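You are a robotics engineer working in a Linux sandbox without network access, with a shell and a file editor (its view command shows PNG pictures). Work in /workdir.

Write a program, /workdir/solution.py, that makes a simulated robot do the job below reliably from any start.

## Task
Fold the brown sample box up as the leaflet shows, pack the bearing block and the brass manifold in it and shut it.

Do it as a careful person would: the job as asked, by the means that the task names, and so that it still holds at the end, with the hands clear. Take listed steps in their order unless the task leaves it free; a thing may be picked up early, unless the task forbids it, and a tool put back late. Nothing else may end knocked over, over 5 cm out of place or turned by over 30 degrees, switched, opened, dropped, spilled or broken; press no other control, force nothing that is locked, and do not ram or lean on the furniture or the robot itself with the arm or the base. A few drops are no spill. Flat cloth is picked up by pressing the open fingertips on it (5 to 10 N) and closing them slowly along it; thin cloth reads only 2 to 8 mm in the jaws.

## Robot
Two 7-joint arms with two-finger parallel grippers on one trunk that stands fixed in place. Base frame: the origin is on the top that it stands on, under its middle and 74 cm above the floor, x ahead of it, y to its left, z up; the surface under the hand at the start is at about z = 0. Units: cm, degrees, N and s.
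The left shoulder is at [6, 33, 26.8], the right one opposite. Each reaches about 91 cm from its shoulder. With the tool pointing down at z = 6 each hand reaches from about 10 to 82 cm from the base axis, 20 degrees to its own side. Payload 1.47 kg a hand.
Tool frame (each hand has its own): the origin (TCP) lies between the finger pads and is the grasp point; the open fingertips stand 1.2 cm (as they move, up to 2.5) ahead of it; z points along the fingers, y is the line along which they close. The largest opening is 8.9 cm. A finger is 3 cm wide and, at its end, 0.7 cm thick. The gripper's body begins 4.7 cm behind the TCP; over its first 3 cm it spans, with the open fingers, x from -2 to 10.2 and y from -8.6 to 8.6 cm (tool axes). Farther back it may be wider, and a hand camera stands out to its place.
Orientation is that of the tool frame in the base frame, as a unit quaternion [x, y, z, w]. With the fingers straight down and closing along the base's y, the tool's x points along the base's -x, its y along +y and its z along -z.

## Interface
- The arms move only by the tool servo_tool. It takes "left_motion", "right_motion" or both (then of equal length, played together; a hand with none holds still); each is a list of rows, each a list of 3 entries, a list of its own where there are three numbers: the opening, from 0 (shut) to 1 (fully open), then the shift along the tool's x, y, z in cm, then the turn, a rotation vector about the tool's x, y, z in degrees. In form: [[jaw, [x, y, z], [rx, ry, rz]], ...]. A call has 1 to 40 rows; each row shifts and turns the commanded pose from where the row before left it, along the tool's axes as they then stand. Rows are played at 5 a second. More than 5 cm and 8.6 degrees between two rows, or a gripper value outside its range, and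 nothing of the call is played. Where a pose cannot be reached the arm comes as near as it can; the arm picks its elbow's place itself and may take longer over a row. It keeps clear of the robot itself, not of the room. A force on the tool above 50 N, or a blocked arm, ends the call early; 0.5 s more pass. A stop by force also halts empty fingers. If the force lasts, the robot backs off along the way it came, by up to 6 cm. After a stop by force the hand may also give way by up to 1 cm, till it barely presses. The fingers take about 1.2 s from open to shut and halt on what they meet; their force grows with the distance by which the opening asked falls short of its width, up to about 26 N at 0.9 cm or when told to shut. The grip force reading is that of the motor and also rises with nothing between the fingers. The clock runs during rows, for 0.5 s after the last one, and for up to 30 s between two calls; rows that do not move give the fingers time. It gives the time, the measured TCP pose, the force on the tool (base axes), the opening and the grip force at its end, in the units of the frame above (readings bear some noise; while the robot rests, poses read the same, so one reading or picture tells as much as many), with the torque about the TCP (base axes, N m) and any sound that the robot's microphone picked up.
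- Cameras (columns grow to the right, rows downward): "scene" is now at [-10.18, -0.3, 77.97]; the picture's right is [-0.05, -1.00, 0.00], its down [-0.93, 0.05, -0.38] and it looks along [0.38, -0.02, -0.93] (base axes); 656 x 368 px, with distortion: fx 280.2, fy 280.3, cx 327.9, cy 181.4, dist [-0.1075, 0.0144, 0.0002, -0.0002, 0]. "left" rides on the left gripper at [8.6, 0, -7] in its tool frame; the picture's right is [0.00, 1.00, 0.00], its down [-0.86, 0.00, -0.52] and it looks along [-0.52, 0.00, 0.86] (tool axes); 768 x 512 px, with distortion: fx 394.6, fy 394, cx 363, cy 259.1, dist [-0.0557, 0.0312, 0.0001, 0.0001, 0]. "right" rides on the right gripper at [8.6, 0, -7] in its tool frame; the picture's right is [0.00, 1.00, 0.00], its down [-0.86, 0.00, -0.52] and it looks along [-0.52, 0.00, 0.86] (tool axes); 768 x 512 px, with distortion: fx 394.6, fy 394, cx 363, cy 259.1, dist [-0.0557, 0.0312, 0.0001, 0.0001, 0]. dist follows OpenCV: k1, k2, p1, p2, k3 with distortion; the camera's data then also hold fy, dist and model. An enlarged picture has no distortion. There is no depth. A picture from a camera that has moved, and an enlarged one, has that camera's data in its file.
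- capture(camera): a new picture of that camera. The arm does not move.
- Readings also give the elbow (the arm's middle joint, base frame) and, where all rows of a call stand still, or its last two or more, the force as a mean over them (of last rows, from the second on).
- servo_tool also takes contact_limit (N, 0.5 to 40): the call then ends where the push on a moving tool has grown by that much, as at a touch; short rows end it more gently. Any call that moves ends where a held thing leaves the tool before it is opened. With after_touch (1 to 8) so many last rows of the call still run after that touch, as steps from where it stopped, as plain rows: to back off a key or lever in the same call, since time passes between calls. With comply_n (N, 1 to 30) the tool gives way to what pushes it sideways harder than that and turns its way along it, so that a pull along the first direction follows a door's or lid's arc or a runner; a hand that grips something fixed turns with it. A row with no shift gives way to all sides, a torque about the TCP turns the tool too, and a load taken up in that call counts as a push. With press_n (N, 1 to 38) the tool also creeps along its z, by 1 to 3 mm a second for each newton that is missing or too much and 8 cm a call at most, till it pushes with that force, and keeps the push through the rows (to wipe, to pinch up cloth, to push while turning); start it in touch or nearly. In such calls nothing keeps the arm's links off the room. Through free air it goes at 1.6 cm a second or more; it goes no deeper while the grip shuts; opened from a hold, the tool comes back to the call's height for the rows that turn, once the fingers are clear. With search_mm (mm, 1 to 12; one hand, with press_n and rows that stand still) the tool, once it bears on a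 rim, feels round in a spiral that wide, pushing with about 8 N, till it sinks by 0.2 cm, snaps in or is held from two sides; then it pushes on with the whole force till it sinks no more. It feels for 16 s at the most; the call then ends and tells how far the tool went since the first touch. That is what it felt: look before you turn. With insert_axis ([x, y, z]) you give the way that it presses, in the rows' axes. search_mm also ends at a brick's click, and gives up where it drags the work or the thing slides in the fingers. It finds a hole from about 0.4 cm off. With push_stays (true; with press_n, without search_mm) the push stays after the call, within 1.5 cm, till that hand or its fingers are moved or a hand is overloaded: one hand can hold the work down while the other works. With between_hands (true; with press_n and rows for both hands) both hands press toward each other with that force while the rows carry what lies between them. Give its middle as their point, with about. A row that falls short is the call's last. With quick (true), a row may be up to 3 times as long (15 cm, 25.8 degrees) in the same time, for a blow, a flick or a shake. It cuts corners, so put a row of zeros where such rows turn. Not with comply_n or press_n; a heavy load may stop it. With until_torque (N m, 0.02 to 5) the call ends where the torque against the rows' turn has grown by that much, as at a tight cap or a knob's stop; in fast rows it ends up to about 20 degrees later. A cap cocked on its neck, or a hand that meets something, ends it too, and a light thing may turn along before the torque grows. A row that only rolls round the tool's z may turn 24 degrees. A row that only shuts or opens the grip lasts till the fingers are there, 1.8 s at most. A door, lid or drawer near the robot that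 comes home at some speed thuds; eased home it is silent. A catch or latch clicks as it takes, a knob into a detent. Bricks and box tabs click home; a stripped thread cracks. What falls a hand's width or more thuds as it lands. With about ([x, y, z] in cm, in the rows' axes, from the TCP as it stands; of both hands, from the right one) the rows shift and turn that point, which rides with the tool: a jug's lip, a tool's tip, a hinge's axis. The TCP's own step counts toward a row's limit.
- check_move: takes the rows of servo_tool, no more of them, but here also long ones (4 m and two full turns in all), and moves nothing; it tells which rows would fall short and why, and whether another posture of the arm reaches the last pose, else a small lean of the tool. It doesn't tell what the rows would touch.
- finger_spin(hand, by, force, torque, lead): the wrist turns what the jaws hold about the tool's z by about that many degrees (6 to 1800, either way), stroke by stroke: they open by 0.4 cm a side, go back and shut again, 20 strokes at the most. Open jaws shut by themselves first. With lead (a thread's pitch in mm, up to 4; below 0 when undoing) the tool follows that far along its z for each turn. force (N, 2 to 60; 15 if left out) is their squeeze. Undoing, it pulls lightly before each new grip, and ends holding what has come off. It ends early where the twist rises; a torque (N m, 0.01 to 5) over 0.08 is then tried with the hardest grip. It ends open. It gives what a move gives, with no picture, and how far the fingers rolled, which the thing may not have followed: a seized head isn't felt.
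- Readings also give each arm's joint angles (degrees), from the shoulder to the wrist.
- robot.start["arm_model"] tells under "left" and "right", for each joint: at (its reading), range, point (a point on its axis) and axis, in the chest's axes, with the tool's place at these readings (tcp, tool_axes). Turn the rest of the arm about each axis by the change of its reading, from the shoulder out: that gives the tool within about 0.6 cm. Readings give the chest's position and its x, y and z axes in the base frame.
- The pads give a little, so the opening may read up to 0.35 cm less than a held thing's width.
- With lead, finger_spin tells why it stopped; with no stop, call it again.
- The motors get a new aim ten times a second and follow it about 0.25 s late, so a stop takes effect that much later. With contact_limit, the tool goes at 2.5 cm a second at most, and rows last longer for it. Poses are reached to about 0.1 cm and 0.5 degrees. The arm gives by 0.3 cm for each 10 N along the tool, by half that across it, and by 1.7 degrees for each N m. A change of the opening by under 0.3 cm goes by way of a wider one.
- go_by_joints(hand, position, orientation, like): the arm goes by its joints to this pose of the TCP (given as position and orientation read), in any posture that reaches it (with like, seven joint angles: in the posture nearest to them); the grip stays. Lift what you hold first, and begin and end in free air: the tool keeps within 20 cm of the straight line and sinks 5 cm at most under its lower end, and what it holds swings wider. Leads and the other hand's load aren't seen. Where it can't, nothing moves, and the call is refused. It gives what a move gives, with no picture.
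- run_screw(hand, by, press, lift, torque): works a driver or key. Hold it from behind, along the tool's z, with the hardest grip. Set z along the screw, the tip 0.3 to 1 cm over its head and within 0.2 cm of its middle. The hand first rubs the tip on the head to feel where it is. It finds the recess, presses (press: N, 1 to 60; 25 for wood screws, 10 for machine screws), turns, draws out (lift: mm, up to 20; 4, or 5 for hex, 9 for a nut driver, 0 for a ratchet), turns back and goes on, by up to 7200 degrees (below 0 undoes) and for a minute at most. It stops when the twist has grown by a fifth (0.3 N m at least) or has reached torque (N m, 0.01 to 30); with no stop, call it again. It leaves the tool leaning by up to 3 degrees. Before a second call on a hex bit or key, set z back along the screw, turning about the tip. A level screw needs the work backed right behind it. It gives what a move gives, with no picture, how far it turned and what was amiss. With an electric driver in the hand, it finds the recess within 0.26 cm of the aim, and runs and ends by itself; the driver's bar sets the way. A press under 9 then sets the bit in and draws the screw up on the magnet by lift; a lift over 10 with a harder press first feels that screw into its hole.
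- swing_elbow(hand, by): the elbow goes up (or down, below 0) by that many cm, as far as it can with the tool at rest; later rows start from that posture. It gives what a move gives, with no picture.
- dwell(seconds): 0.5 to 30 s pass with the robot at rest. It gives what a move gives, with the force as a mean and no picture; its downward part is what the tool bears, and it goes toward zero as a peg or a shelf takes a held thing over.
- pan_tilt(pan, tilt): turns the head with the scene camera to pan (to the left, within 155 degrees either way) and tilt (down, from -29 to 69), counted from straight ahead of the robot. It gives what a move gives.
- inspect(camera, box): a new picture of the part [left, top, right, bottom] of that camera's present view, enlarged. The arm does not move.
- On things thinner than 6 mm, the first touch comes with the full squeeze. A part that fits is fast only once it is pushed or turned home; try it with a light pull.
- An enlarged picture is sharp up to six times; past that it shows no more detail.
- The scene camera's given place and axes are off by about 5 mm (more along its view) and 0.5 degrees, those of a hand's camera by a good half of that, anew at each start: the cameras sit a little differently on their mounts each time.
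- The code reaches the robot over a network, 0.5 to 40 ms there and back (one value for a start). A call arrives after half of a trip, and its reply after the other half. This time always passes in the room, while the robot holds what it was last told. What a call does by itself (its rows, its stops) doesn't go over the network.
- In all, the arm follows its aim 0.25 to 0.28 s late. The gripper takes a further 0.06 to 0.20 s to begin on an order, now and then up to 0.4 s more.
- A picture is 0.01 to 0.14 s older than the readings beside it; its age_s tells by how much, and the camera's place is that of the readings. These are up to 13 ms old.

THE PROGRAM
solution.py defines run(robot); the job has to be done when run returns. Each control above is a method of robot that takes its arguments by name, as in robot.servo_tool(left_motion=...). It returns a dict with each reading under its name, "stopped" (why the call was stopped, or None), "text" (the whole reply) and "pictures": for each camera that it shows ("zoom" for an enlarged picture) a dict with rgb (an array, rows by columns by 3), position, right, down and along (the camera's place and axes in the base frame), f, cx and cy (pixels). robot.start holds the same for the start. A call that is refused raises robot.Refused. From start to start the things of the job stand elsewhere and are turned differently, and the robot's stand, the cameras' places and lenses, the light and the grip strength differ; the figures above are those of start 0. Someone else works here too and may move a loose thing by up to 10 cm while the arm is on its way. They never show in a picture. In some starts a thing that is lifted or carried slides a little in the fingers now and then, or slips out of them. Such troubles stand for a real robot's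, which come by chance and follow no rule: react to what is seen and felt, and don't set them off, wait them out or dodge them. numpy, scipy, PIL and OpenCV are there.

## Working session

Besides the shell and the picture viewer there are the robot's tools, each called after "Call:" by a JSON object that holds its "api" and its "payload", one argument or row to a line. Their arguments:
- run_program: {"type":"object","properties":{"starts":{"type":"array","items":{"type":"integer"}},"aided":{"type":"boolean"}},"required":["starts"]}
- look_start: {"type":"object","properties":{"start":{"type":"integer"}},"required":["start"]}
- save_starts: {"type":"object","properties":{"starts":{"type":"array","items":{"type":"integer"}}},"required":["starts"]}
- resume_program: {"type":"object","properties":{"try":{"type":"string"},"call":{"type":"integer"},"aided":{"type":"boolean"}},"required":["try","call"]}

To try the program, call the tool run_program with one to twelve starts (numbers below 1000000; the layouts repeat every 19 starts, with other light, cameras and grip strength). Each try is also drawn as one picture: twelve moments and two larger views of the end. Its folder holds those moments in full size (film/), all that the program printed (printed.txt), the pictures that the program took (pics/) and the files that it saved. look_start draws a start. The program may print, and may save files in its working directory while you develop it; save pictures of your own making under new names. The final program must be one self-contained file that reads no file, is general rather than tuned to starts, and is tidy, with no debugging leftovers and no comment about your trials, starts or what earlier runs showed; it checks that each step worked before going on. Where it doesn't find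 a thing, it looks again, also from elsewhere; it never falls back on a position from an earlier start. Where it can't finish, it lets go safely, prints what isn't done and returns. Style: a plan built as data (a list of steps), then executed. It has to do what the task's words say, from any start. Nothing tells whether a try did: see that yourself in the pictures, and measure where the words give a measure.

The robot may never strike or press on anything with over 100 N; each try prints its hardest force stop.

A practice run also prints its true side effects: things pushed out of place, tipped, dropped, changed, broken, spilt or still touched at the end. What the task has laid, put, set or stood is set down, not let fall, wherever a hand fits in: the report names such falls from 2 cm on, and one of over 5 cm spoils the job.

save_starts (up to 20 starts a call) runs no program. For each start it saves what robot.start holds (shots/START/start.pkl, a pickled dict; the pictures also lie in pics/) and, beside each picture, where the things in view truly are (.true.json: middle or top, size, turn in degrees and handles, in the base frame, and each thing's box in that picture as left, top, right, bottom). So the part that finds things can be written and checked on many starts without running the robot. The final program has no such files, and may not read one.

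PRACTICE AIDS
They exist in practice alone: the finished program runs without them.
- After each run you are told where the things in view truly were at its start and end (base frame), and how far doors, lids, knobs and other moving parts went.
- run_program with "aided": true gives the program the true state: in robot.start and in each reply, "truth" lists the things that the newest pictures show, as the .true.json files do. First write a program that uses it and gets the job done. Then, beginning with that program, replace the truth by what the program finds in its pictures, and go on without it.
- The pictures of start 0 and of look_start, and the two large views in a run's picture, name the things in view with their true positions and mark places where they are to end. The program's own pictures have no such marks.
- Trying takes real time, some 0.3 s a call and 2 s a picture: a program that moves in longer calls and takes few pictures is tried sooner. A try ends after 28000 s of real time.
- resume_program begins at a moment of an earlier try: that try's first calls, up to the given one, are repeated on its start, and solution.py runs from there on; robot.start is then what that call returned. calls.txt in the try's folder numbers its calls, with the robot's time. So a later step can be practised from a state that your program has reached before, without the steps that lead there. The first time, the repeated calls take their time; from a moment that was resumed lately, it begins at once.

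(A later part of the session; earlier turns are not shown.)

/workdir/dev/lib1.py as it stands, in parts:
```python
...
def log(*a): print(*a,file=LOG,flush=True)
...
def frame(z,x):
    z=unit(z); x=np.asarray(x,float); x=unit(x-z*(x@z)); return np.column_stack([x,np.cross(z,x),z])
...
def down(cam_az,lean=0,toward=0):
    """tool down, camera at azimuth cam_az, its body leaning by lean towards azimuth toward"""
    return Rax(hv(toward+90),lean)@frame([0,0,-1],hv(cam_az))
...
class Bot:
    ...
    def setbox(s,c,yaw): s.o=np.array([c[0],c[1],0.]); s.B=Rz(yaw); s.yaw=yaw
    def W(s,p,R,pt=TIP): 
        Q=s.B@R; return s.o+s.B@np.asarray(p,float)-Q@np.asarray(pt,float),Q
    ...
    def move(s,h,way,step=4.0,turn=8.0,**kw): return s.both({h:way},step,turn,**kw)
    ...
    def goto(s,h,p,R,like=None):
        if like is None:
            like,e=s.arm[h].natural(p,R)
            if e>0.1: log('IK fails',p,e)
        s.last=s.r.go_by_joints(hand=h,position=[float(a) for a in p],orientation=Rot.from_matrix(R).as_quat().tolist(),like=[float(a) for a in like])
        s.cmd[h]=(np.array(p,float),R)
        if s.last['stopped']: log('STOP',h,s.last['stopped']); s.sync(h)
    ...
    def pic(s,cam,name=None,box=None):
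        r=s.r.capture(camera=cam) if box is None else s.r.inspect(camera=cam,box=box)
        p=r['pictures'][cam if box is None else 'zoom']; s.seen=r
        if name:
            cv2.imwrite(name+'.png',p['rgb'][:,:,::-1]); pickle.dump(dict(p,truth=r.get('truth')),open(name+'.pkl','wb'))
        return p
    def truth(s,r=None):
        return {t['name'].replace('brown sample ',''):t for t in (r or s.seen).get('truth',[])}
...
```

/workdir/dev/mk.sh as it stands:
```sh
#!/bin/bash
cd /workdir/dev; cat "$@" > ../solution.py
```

View /workdir/v/a.png

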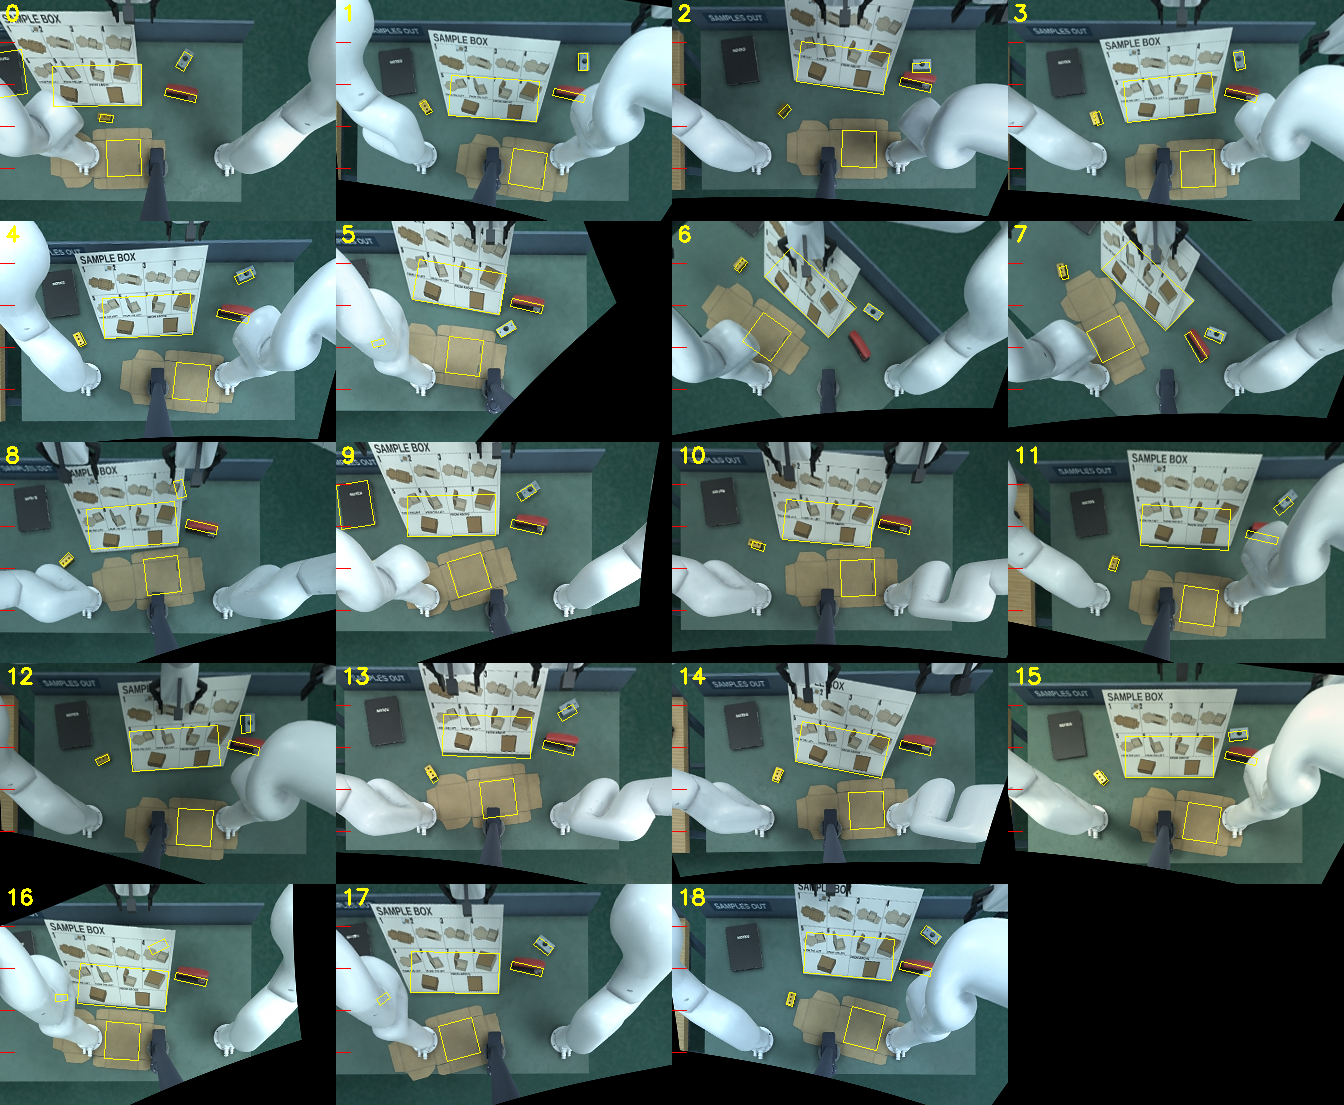

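```bash
cd /workdir; ls; ls dev; cat dev/lib1.py; cat dev/kin0.py
```

```text
dev
pics
runs
shots
solution.py
start0
v
e1.py
e2.py
e3.py
e4.py
e5.py
e6.py
kin0.py
lib0.py
lib1.py
mk.sh
pr.sh
sheet.py
t.py
vis.py
import cv2, numpy as np, time, pickle
from scipy.spatial.transform import Rotation as Rot
np.set_printoptions(precision=2,suppress=True,linewidth=160)
LOG=open('log.txt','w')
def log(*a): print(*a,file=LOG,flush=True)
def unit(v):
    v=np.asarray(v,float); return v/np.linalg.norm(v)
def Rz(a): return Rot.from_euler('z',a,degrees=True).as_matrix()
def Rax(ax,a): return Rot.from_rotvec(unit(ax)*np.radians(a)).as_matrix()
def frame(z,x):
    z=unit(z); x=np.asarray(x,float); x=unit(x-z*(x@z)); return np.column_stack([x,np.cross(z,x),z])
def hv(a): return np.array([np.cos(np.radians(a)),np.sin(np.radians(a)),0])
def down(cam_az,lean=0,toward=0):
    """tool down, camera at azimuth cam_az, its body leaning by lean towards azimuth toward"""
    return Rax(hv(toward+90),lean)@frame([0,0,-1],hv(cam_az))
def sind(a): return np.sin(np.radians(a))
def cosd(a): return np.cos(np.radians(a))
TIP=np.array([0,0,2.45])
HANDS=('left','right')
class Bot:
    def __init__(s,robot):
        s.r=robot; s.last=robot.start; s.cmd={}
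        s.jaw={h:min(1,max(0,robot.start[h+'_gripper_width']/8.89)) for h in HANDS}
        s.arm={h:Arm(robot.start,h) for h in HANDS}
        for h in HANDS:
            if s.jaw[h]<0.02: s.jaw[h]=0.
            s.sync(h)
        s.o=np.zeros(3); s.B=np.eye(3); s.k=0
    def setbox(s,c,yaw): s.o=np.array([c[0],c[1],0.]); s.B=Rz(yaw); s.yaw=yaw
    def W(s,p,R,pt=TIP): 
        Q=s.B@R; return s.o+s.B@np.asarray(p,float)-Q@np.asarray(pt,float),Q
    def sync(s,h,load=False):
        p,R=s.pose(h)
        if load: p=p-s.F(h)*0.02
        s.cmd[h]=(p,R)
    def pose(s,h): return np.array(s.last[h+'_position'],float),Rot.from_quat(s.last[h+'_orientation']).as_matrix()
    def F(s,h): return np.array(s.last[h+'_contact_force'])
    def q(s,h): return np.array(s.last[h+'_joint angles'])
    def rows(s,h,way,step=4.0,turn=8.0):
        p,R=s.cmd[h]; out=[]
        for w in way:
            q,Q=np.asarray(w[0],float),w[1]; j=w[2] if len(w)>2 and w[2] is not None else s.jaw[h]
            rv=Rot.from_matrix(R.T@Q).as_rotvec()
            n=max(1,int(np.ceil(max(np.linalg.norm(q-p)/step,np.degrees(np.linalg.norm(rv))/turn)-1e-6)))
            d=(q-p)/n; dR=Rot.from_rotvec(rv/n).as_matrix()
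            for i in range(n):
                out.append([float(j),(R.T@d).tolist(),np.degrees(rv/n).tolist()]); R=R@dR
            p=q; s.jaw[h]=j
        s.cmd[h]=(p,R)
        return out
    def both(s,ways,step=4.0,turn=8.0,rest=0,**kw):
        rows={h:s.rows(h,w,step,turn) for h,w in ways.items()}
        n=max(len(r) for r in rows.values())+rest
        for h in rows: rows[h]+=[[float(s.jaw[h]),[0,0,0],[0,0,0]]]*(n-len(rows[h]))
        for i in range(0,n,40):
            s.last=s.r.servo_tool(**{h+'_motion':r[i:i+40] for h,r in rows.items()},**kw)
            extra=[l for l in s.last['text'].split('\n') if not l.startswith(('time','left_','right_','chest','head','left joints','right joints'))]
            if extra: log('   >>',' | '.join(extra)[:330])
            if s.last['stopped']:
                for h in rows: s.sync(h,True)
                break
        for h in rows:
            if 'press_n' in kw or 'comply_n' in kw: s.sync(h,True)
        return s.last
    def move(s,h,way,step=4.0,turn=8.0,**kw): return s.both({h:way},step,turn,**kw)
    def shift(s,h,d,step=4.0,**kw): p,R=s.cmd[h]; return s.move(h,[(p+s.B@np.array(d,float),R)],step,**kw)
    def goto(s,h,p,R,like=None):
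        if like is None:
            like,e=s.arm[h].natural(p,R)
            if e>0.1: log('IK fails',p,e)
        s.last=s.r.go_by_joints(hand=h,position=[float(a) for a in p],orientation=Rot.from_matrix(R).as_quat().tolist(),like=[float(a) for a in like])
        s.cmd[h]=(np.array(p,float),R)
        if s.last['stopped']: log('STOP',h,s.last['stopped']); s.sync(h)
    def grip(s,h,j): return s.move(h,[(*s.cmd[h],j)])
    def show(s,h,tag='',q=False):
        p,R=s.pose(h); c,C=s.cmd[h]
        log(tag,h[0],'t',s.last['time'],'tip',s.B.T@(p+R@TIP-s.o),'err',s.B.T@(p-c),'%.1f'%np.degrees(Rot.from_matrix(R.T@C).magnitude()),'F',s.B.T@s.F(h),'w',s.last[h+'_gripper_width'],s.q(h).round().astype(int) if q else '')
    def pic(s,cam,name=None,box=None):
        r=s.r.capture(camera=cam) if box is None else s.r.inspect(camera=cam,box=box)
        p=r['pictures'][cam if box is None else 'zoom']; s.seen=r
        if name:
            cv2.imwrite(name+'.png',p['rgb'][:,:,::-1]); pickle.dump(dict(p,truth=r.get('truth')),open(name+'.pkl','wb'))
        return p
    def truth(s,r=None):
        return {t['name'].replace('brown sample ',''):t for t in (r or s.seen).get('truth',[])}
    def angles(s,cam='scene',tag='',update=False):
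        T={}
        for c in cam.split(): s.k+=1; s.pic(c,'p%02d'%s.k); T.update(s.truth())
        b=T.get('box')
        if b and update: s.setbox(b['centre'],b['yaw'])
        log('  [%d]'%s.k,tag,b and (b['centre'],b['yaw'],b['tilt']),' '.join('%s=%g'%(''.join(w[0] for w in k[4:].split()),t['now']) for k,t in T.items() if 'now' in t and k.startswith('box') and abs(t['now'])>0.4))
        return T
class Arm:
    def __init__(s,start,h):
        m=start['arm_model'][h]; s.h=h
        c=np.array([0,0,26.8])
        s.at=np.array(m['at']); s.lim=np.array(m['range']); s.pt=np.array(m['point'])+c
        s.ax=np.array([unit(a) for a in m['axis']]); s.tcp=np.array(m['tcp'])+c
        s.R=Rot.from_matrix(np.array(m['tool_axes']).T).as_matrix()
    def fk(s,q):
        R=np.eye(3); t=np.zeros(3); P=np.empty((7,3)); A=np.empty((7,3))
        Q=Rot.from_rotvec(s.ax*np.radians(np.asarray(q)-s.at)[:,None]).as_matrix()
        for i in range(7):
            P[i]=R@s.pt[i]+t; A[i]=R@s.ax[i]
            R=R@Q[i]; t=P[i]-R@s.pt[i]
        return R@s.tcp+t,R@s.R,P,A
    def ik(s,p,R,q,it=60):
        q=np.array(q,float)
        for _ in range(it):
            t,Q,P,A=s.fk(q)
            e=np.r_[p-t,20*Rot.from_matrix(R@Q.T).as_rotvec()]
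            if np.linalg.norm(e)<0.02: break
            J=np.vstack([np.cross(A,t-P).T,20*A.T])
            free=np.ones(7)
            for _ in range(3):
                Jf=J*free; d=np.degrees(Jf.T@np.linalg.solve(Jf@Jf.T+2*np.eye(6),e))
                d*=min(1,20/max(abs(d).max(),1e-9))
                hit=((q+d<s.lim[:,0]+2)&(d<0))|((q+d>s.lim[:,1]-2)&(d>0))
                if not (hit&(free>0)).any(): break
                free[hit]=0
            q=np.clip(q+d,s.lim[:,0]+2,s.lim[:,1]-2)
        return q,np.linalg.norm(e)
    def best(s,p,R,ref,n=25):
        rng=np.random.default_rng(0); out=[]
        for i in range(n):
            q0=np.array(ref,float) if i==0 else np.array([rng.uniform(-90,90),rng.uniform(-50,50),rng.uniform(-60,60),rng.uniform(60,150),rng.uniform(-170,170),rng.uniform(-60,120),rng.uniform(-170,170)])
            q,e=s.ik(np.array(p,float),R,q0)
            if e<0.1 and s.fk(q)[2][3][2]>35: out.append((np.abs(q-ref).sum(),q))
        return min(out,key=lambda a:a[0])[1] if out else None
    def natural(s,p,R):
        """posture with the elbow up, in the plane of the wrist"""
        w=np.array(p)-R[:,2]*24.7; sg=s.ax[0][2]
        bear=np.degrees(np.arctan2(w[1]-s.pt[0][1],w[0]-s.pt[0][0]))
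        best=None
        for q7 in (-120,0,120):
            q0=np.array([sg*bear,-10,0,120,0,70,q7]); q,e=s.ik(np.array(p,float),R,q0)
            c=e*1000+np.abs(q-q0)[:6].sum()
            if best is None or c<best[0]: best=(c,q,e)
        return best[1],best[2]
```

View /workdir/start0/pics/000_scene.png

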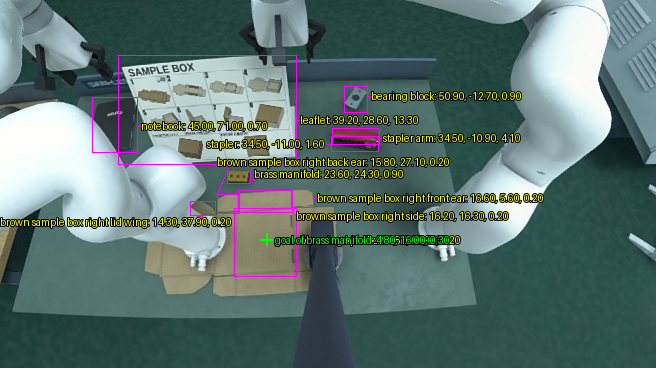

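```bash
cd /workdir; ls v pics runs start0 start0/pics shots/0 shots/0/pics; cat dev/t.py; cat dev/e6.py; cat dev/sheet.py dev/pr.sh dev/vis.py
```

```text
pics:

runs:
002_start4
003_start7
004_start13
005_start13
006_start4
007_start4
008_start13
009_start13
010_start13
011_start13
012_start13
013_start13
014_start13
015_start13

shots/0:
pics
start.pkl

shots/0/pics:
000_left.json
000_left.png
000_left.true.json
000_right.json
000_right.png
000_right.true.json
000_scene.json
000_scene.png
000_scene.true.json

start0:
pics

start0/pics:
000_left.json
000_left.png
000_right.json
000_right.png
000_scene.json
000_scene.png

v:
a.png
sheet0.png
sheet1.png
from vis import *
import json
from scipy.optimize import least_squares
np.set_printoptions(precision=2,suppress=True,linewidth=160)
def truth(i):
    th={}
    for c in ['scene','left','right']:
        for t in json.load(open(f'../shots/{i}/pics/000_{c}.true.json'))['things']: th[t['name']]=t
    return th
ims=[]
for i in (0,1,2,3,4,5,6,7,8,9,10,11,12,13,14,15,16,17,18):
    p=pickle.load(open(f'../shots/{i}/start.pkl','rb'))['pictures']['scene']
    im=rect(p,(0,0),-90,(-75,85),(-25,80),2.1,0)
    def px(x,y): return (int((-y+75)*2.1),int((80-x)*2.1))
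    for n,t in truth(i).items():
        if 'size' in t and 'centre' in t:
            a=np.radians(t['yaw']); c=t['centre']; sx,sy=t['size'][:2]
            pts=[px(c[0]+u*sx/2*np.cos(a)-v*sy/2*np.sin(a),c[1]+u*sx/2*np.sin(a)+v*sy/2*np.cos(a)) for u,v in((1,1),(1,-1),(-1,-1),(-1,1))]
            cv2.polylines(im,[np.array(pts)],True,(0,255,255),1)
    for x in (0,20,40,60): cv2.line(im,px(x,75),px(x,68),(0,0,255))
    cv2.putText(im,str(i),(5,20),0,0.7,(0,255,255),2); ims.append(im)
ims.append(ims[0]*0)
cv2.imwrite('../v/a.png',np.vstack([np.hstack(ims[k:k+4]) for k in range(0,20,4)]))
def run(robot):
    b=Bot(robot); T=b.angles(update=True); h='right'
    def test(name,R,pt,jaw,N,d,step):
        b.angles('right',update=True); o=b.o.copy()
        b.move(h,[(*b.W([2,3,2],R,pt),jaw)],rest=3)
        b.move(h,[b.W([2,3,-1.5],R,pt)],contact_limit=3); b.shift(h,[0,0,-0.021*N],rest=2); b.show(h,name)
        b.shift(h,d,step); b.show(h)
        b.shift(h,[0,0,2]); b.angles('right',update=True); log('      moved',b.o-o)
    b.goto(h,*b.W([2,-3,20],down(0)))
    test('shut',down(0),[0,0,2.45],0,8,[3,0,0],0.5)
    test('shut fast',down(0),[0,0,2.45],0,8,[0,-3,0],3)
    test('open',down(0),[0,0,1.2],1,8,[0,3,0],1)
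    test('open 20N',down(0),[0,0,1.2],1,20,[0,-3,0],1)
    test('tilt20',down(0,20,180),[-1.5,0,1.2],1,8,[0,3,0],1)
    test('tilt45',down(0,45,180)@np.eye(3),[-1.5,0,1.2],1,8,[0,-3,0],1) if 0 else None
    test('tilt40',down(90,40,270),[-1.5,0,1.2],1,8,[0,-3,0],1)
    test('tilt40 x',down(90,40,270),[-1.5,0,1.2],1,8,[-3,0,0],1)
import sys,cv2,glob,os,numpy as np
d=max(glob.glob('/workdir/runs/*/'),key=os.path.getmtime)
a=sys.argv[1:]
if a and a[0].startswith('r'): d=glob.glob('/workdir/runs/%s_*/'%a[0][1:])[0]; a=a[1:]
ims=[]
for k in a:
    im=cv2.imread(d+('p%02d.png'%int(k) if k.isdigit() else k+'.png'))
    w=600 if len(a)<=4 else 450
    im=cv2.resize(im,(w,int(w*im.shape[0]/im.shape[1])),interpolation=cv2.INTER_AREA)
    im=cv2.copyMakeBorder(im,0,max(0,w*2//3-im.shape[0]),0,0,0)[:w*2//3]
    cv2.putText(im,k,(5,22),0,0.7,(0,255,255),2); ims.append(im)
n=2 if len(a)<=4 else 3
while len(ims)%n: ims.append(ims[0]*0)
cv2.imwrite('/workdir/v/a.png',np.vstack([np.hstack(ims[i:i+n]) for i in range(0,len(ims),n)]))
#!/bin/bash
# print the newest try's output
d=$(ls -dt /workdir/runs/*/ | head -1); cat $d/printed.txt $d/log.txt | cut -c1-${1:-220}
import cv2, numpy as np, pickle
def project(p,X):
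    X=np.asarray(X,float); d=X-p['position']
    z=d@p['along']; x=d@p['right']/z; y=d@p['down']/z
    if 'dist' in p:
        k1,k2,p1,p2,k3=p['dist']; r2=x*x+y*y; g=1+k1*r2+k2*r2*r2+k3*r2**3
        x,y=x*g+2*p1*x*y+p2*(r2+2*x*x),y*g+p1*(r2+2*y*y)+2*p2*x*y
    return np.stack([p['cx']+p['f']*x,p['cy']+p.get('fy',p['f'])*y],-1)
def rect(p,c,yaw,xr,yr,s,z=0.3):
    xs=np.arange(xr[0],xr[1],1/s); ys=np.arange(yr[1],yr[0],-1/s)
    X,Y=np.meshgrid(xs,ys); a=np.radians(yaw)
    W=np.stack([c[0]+X*np.cos(a)-Y*np.sin(a),c[1]+X*np.sin(a)+Y*np.cos(a),X*0+z],-1)
    uv=project(p,W).astype(np.float32)
    return cv2.remap(p['rgb'][:,:,::-1],uv[...,0],uv[...,1],cv2.INTER_CUBIC)
def grid(im,xr,yr,s,step=2):
    im=im.copy(); o=im.copy()
    for x in np.arange(np.ceil(xr[0]/step)*step,xr[1],step):
        u=int(round((x-xr[0])*s)); cv2.line(o,(u,0),(u,im.shape[0]),(255,255,255),1); cv2.putText(im,'%g'%x,(u+1,12),0,0.4,(0,255,255),1);cv2.putText(o,'%g'%x,(u+1,12),0,0.4,(0,255,255),1)
    for y in np.arange(np.ceil(yr[0]/step)*step,yr[1],step):
        v=int(round((yr[1]-y)*s)); cv2.line(o,(0,v),(im.shape[1],v),(255,255,255),1); cv2.putText(im,'%g'%y,(0,v-2),0,0.4,(0,255,255),1);cv2.putText(o,'%g'%y,(0,v-2),0,0.4,(0,255,255),1)
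    return cv2.addWeighted(im,0.75,o,0.25,0)
```

View /workdir/start0/pics/000_left.png

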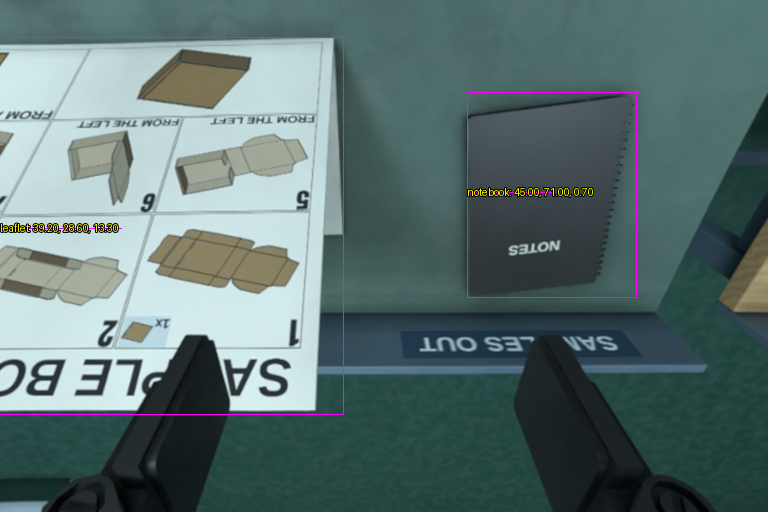

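```bash
cd /workdir/dev; python3 t.py; cd ..; cat shots/0/pics/000_scene.true.json | python3 -c "
import json,sys
d=json.load(sys.stdin)
for k,v in d.items():
    if k!='things': print(k,v)
for t in d['things']: print(t)
"; ls runs/002_start4 runs/003_start7 runs/002_start4/pics
```

```text
time_s 0.0
{'name': 'brown sample box', 'centre': [4.8, 15.9, 0.2], 'size': [17.3, 16.3, 0.3], 'yaw': 2.0, 'tilt': 0, 'foot_top_z': [0.0, 0.3], 'box': [234, 208, 296, 276]}
{'name': 'bearing block', 'centre': [50.9, -12.7, 0.9], 'size': [8.4, 4.4, 1.7], 'yaw': 148.0, 'tilt': 0, 'foot_top_z': [0.0, 1.7], 'box': [344, 86, 367, 112]}
{'name': 'brown sample box inside', 'top': [4.8, 16.0, 0.3], 'size': [14.6, 12.6], 'yaw': 2.0}
{'name': 'brass manifold', 'centre': [23.6, 24.3, 0.9], 'size': [6.0, 3.2, 1.7], 'yaw': 85.0, 'tilt': 0, 'foot_top_z': [0.0, 1.7], 'box': [227, 171, 250, 183]}
{'name': 'leaflet', 'centre': [39.2, 28.6, 13.3], 'size': [42.0, 19.3, 26.5], 'yaw': -89.0, 'tilt': 0, 'foot_top_z': [0.0, 26.5], 'box': [118, 55, 296, 164]}
{'name': 'stapler arm', 'centre': [34.5, -10.9, 4.1], 'handles': [[33.6, -14.9, 5.6]], 'moves': 'turns', 'axis': [0.97, -0.23, 0.0], 'pivot': [35.9, -5.3, 2.4], 'now': -0.0, 'shut_open': [0.0, 9.0], 'box': [332, 128, 379, 144]}
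{'name': 'stapler', 'centre': [34.5, -11.0, 1.6], 'size': [15.0, 3.8, 3.2], 'yaw': 77.0, 'tilt': 0, 'foot_top_z': [0.0, 3.2], 'box': [331, 136, 378, 151]}
{'name': 'notebook', 'centre': [45.0, 71.0, 0.7], 'size': [15.5, 21.0, 1.3], 'yaw': -82.0, 'tilt': 0, 'foot_top_z': [0.0, 1.3], 'box': [92, 97, 137, 152]}
{'name': 'brown sample box right front ear', 'centre': [16.6, 5.6, 0.2], 'handles': [[16.3, 3.3, 0.2]], 'moves': 'turns', 'axis': [-1.0, -0.04, 0.0], 'pivot': [16.6, 8.5, 0.2], 'now': -0.0, 'shut_open': [90.0, 0.0], 'box': [291, 189, 313, 207]}
{'name': 'brown sample box right side', 'centre': [16.2, 16.3, 0.2], 'moves': 'turns', 'axis': [0.04, -1.0, 0.0], 'pivot': [13.5, 16.2, 0.2], 'now': -0.0, 'shut_open': [90.0, 0.0], 'box': [238, 190, 292, 212]}
{'name': 'brown sample box right lid wing', 'centre': [14.3, 37.9, 0.2], 'handles': [[16.0, 39.3, 0.2]], 'moves': 'turns', 'axis': [0.04, -1.0, 0.0], 'pivot': [12.2, 37.5, 0.2], 'now': 0.0, 'shut_open': [90.0, 0.0], 'box': [190, 201, 215, 215]}
{'name': 'brown sample box right back ear', 'centre': [15.8, 27.1, 0.2], 'handles': [[15.3, 29.3, 0.2]], 'moves': 'turns', 'axis': [1.0, 0.04, 0.0], 'pivot': [16.0, 24.1, 0.2], 'now': 0.0, 'shut_open': [90.0, 0.0], 'box': [217, 194, 239, 213]}
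runs/002_start4:
calls.txt
film
film.png
leaf.png
leaf0.png
leaf1.png
leaf2.png
leaf3.png
leaf4.png
leaf5.png
pics
printed.txt
solution.py

runs/002_start4/pics:
000_left.json
000_left.png
000_right.json
000_right.png
000_scene.json
000_scene.png
001_zoom.json
001_zoom.png
002_zoom.json
002_zoom.png
003_zoom.json
003_zoom.png
004_zoom.json
004_zoom.png
005_zoom.json
005_zoom.png
006_zoom.json
006_zoom.png
007_zoom.json
007_zoom.png

runs/003_start7:
calls.txt
film
film.png
pics
printed.txt
solution.py
top0.pkl
top0.png
top1.pkl
top1.png
top2.pkl
top2.png
top3.pkl
top3.png
```

View /workdir/v/a.png

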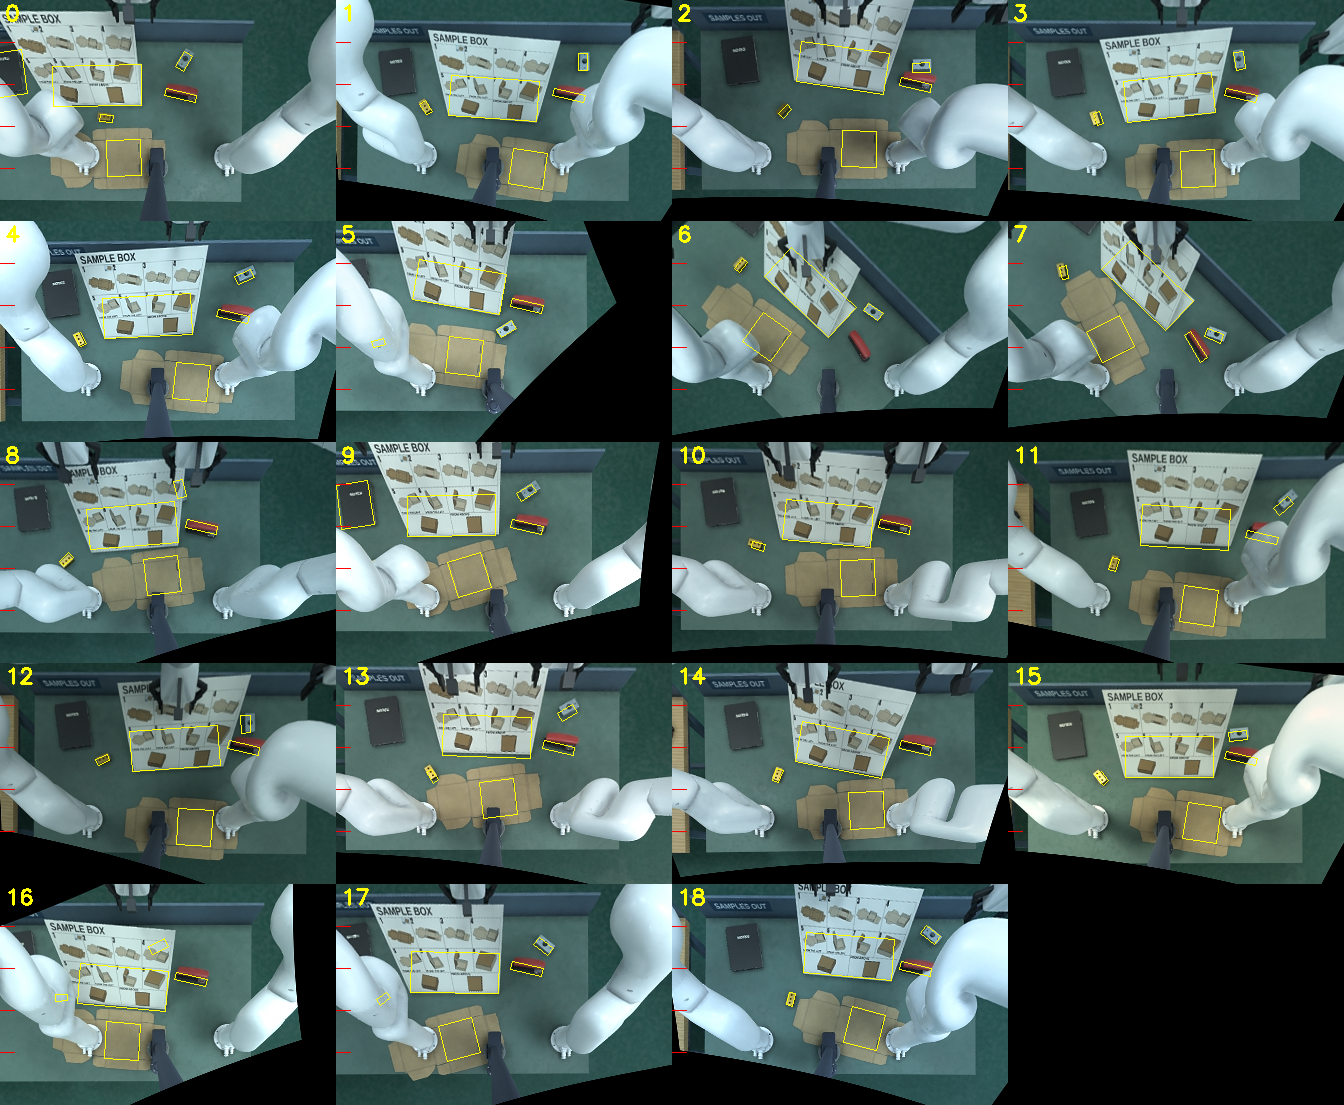

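```bash
cd /workdir/dev; cat > e7.py <<'EOF'
def run(robot):
    b=Bot(robot); T=b.truth(robot.start)
    for k,t in T.items(): log(k,t.get('centre'),t.get('size'),t.get('yaw'))
    L=T['leaflet']; b.setbox(L['centre'],L['yaw']+90)
    h='right'
    p,R=b.cmd[h]; b.move(h,[(p+[0,0,8],R)])
    p,R=b.cmd['left']; b.move('left',[(p+[0,0,10],R)]); b.goto('left',np.array([25,45,40.]),down(0))
    # side view
    Rc=frame([0,1,-0.9],[0,0,1])
    b.goto(h,*b.W([0,-48,30],Rc,[0,0,0])); b.pic('right','side')
    Rc=down(0)
    b.goto(h,*b.W([12,-18,42],Rc,[0,0,0])); b.pic('right','top')
    b.pic('scene','sc')
EOF
./mk.sh lib1.py kin0.py e7.py
```

```text
(no output)
```

Call:
{"api": "run_program", "payload": {
  "starts": [13],
  "aided": true
}}

```text
start 13: the program ran to its end; ended at 11 s after 8 calls; force stops 0; side effects: none; picture: runs/016_start13/film.png
truly, at the start (base frame, cm): brown sample box middle [15.6, -2.5, 0.2], turned 7.0 degrees; bearing block middle [56.1, -35.2, 0.9], turned -60.0 degrees; brown sample box inside top [15.6, -2.4, 0.3], turned 7.0 degrees; brass manifold middle [26.1, 29.0, 0.9], turned -147.0 degrees; leaflet middle [44.9, 3.0, 13.3], turned -92.0 degrees; brown sample box right back ear middle [25.6, 9.5, 0.2], turned to 0.0 degrees (shut 90.0, open 0.0); stapler arm middle [39.5, -30.9, 4.1], turned to -0.0 degrees (shut 0.0, open 9.0); brown sample box right side middle [26.9, -1.1, 0.2], turned to -0.0 degrees (shut 90.0, open 0.0); brown sample box right front ear middle [28.2, -11.8, 0.2], turned to -0.0 degrees (shut 90.0, open 0.0); brown sample box right lid wing middle [23.1, 20.2, 0.2], turned to 0.0 degrees (shut 90.0, open 0.0); stapler middle [39.5, -31.0, 1.6], turned 77.0 degrees; brown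 sample box back wall middle [14.2, 8.3, 0.2], turned to -0.0 degrees (shut 90.0, open 0.0); brown sample box inner wall middle [17.7, -19.5, 0.2], turned to -0.0 degrees (shut 90.0, open 0.0); brown sample box wall top middle [17.3, -16.5, 0.2], turned to -0.0 degrees (shut 90.0, open 0.0); brown sample box front wall middle [16.9, -13.4, 0.2], turned to -0.0 degrees (shut 90.0, open 0.0); brown sample box lid middle [12.9, 18.6, 0.2], turned to 0.0 degrees (shut 90.0, open 0.0)
truly, at the end (base frame, cm): brown sample box middle [15.6, -2.5, 0.2], turned 7.0 degrees; bearing block middle [56.1, -35.2, 0.9], turned -60.0 degrees; brown sample box inside top [15.6, -2.4, 0.3], turned 7.0 degrees; brass manifold middle [26.1, 29.0, 0.9], turned -147.0 degrees; leaflet middle [44.9, 3.0, 13.3], turned -92.0 degrees; stapler arm middle [39.5, -30.9, 4.1], turned to -0.0 degrees (shut 0.0, open 9.0)
truly, parts that move: brown sample box right back ear turns from 90 (shut) to 0 (open) degrees: 0 at the start, 0 to 0 on the way, 0 at the end; stapler arm turns from 0 (shut) to 9 (open) degrees: -0 at the start, -0 to -0 on the way, -0 at the end; brown sample box right side turns from 90 (shut) to 0 (open) degrees: -0 at the start, -0 to -0 on the way, -0 at the end; brown sample box right front ear turns from 90 (shut) to 0 (open) degrees: -0 at the start, -0 to -0 on the way, -0 at the end; brown sample box right lid wing turns from 90 (shut) to 0 (open) degrees: 0 at the start, 0 to 0 on the way, 0 at the end; brown sample box back wall turns from 90 (shut) to 0 (open) degrees: -0 at the start, -0 to -0 on the way, -0 at the end; brown sample box inner wall turns from 90 (shut) to 0 (open) degrees: -0 at the start, -0 to -0 on the way, -0 at the end; brown sample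 box wall top turns from 90 (shut) to 0 (open) degrees: -0 at the start, -0 to -0 on the way, -0 at the end
```

```bash
cd /workdir/dev; ./pr.sh | tail -5; python3 sheet.py side top sc
```

```text
box back wall [14.2, 8.3, 0.2] None None
box inner wall [17.7, -19.5, 0.2] None None
box wall top [17.3, -16.5, 0.2] None None
box front wall [16.9, -13.4, 0.2] None None
box lid [12.9, 18.6, 0.2] None None
```

View /workdir/v/a.png

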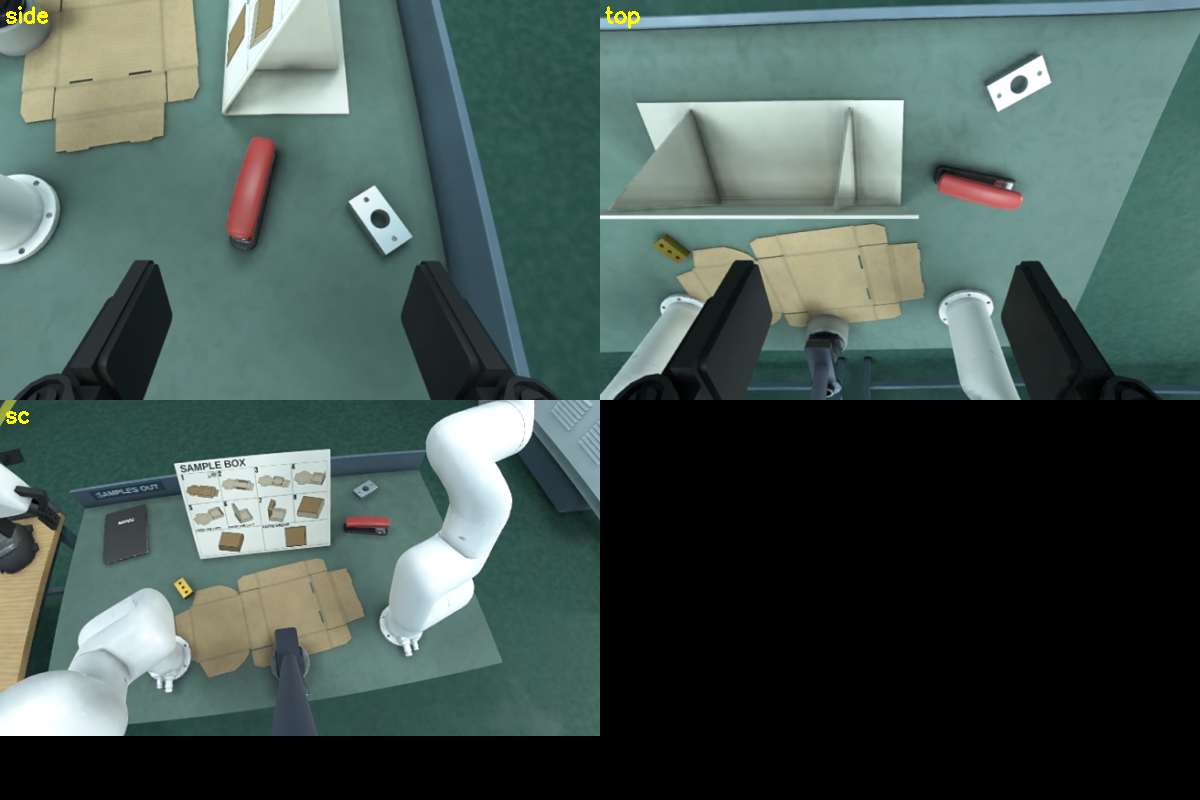

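```bash
cd /workdir/dev; cat > t2.py <<'EOF'
from vis import *
np.set_printoptions(precision=2,suppress=True,linewidth=160)
d='../runs/016_start13/'
def ray(p,u,v):
    K=np.array([[p['f'],0,p['cx']],[0,p.get('fy',p['f']),p['cy']],[0,0,1]])
    x,y=cv2.undistortPoints(np.array([[[u,v]]],float),K,np.array(p['dist']))[0,0]
    return np.array(p['along'])+x*np.array(p['right'])+y*np.array(p['down'])
def onz(p,u,v,z):
    r=ray(p,u,v); return p['position']+r*(z-p['position'][2])/r[2]
a=np.radians(-2); B=np.array([[np.cos(a),-np.sin(a),0],[np.sin(a),np.cos(a),0],[0,0,1]]); o=np.array([44.9,3,0])
L=lambda X:B.T@(X-o)
P={k:pickle.load(open(d+k+'.pkl','rb')) for k in('side','top','sc')}
s=768/600
print('base corners',L(onz(P['side'],222*s,113*s,0.2)),L(onz(P['side'],349*s,113*s,0.2)))
print('base top view',L(onz(P['top'],37*s,103*s,0.2)),L(onz(P['top'],303*s,100*s,0.2)))
print('top edge',L(onz(P['top'],318*s,217*s,26.5)),L(onz(P['top'],0*s,217*s,26.5)))
print('rib feet',L(onz(P['top'],92*s,110*s,0.2)),L(onz(P['top'],250*s,107*s,0.2)))
s=656/600
for u,v,z in((175,63,26.5),(331,50,26.5),(199,158,.2),(330,144,.2)): print(L(onz(P['sc'],u*s,v*s,z)))
s=768/600
print('rail foot',onz(P['side'],398*s,0,0),onz(P['side'],445*s,260*s,0))
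for z in(4,6,8,10): print(z,onz(P['side'],422*s,0,z),onz(P['side'],497*s,300*s,z),onz(P['top'],300*s,18*s,z))
EOF
python3 t2.py
```

```text
base corners [ -9.38 -20.66   0.2 ] [ 10.03 -20.7    0.2 ]
base top view [ 9.64 20.92  0.2 ] [  9.96 -20.97   0.2 ]
top edge [  5.72 -20.99  26.5 ] [ 5.58  7.44 26.5 ]
rib feet [ 8.52 12.48  0.2 ] [  8.86 -12.73   0.2 ]
[ 7.27 21.32 26.5 ]
[  6.86 -21.19  26.5 ]
[-7.62 21.9   0.2 ]
[ -7.14 -21.05   0.2 ]
rail foot [65.53  5.22  0.  ] [ 64.86 -40.73   0.  ]
4 [67.25  0.27  4.  ] [ 68.05 -45.96   4.  ] [ 65.21 -17.73   4.  ]
6 [65.95 -2.15  6.  ] [ 66.71 -45.88   6.  ] [ 65.19 -17.63   6.  ]
8 [64.65 -4.57  8.  ] [ 65.37 -45.79   8.  ] [ 65.18 -17.54   8.  ]
10 [63.35 -6.99 10.  ] [ 64.02 -45.71  10.  ] [ 65.16 -17.45  10.  ]
```

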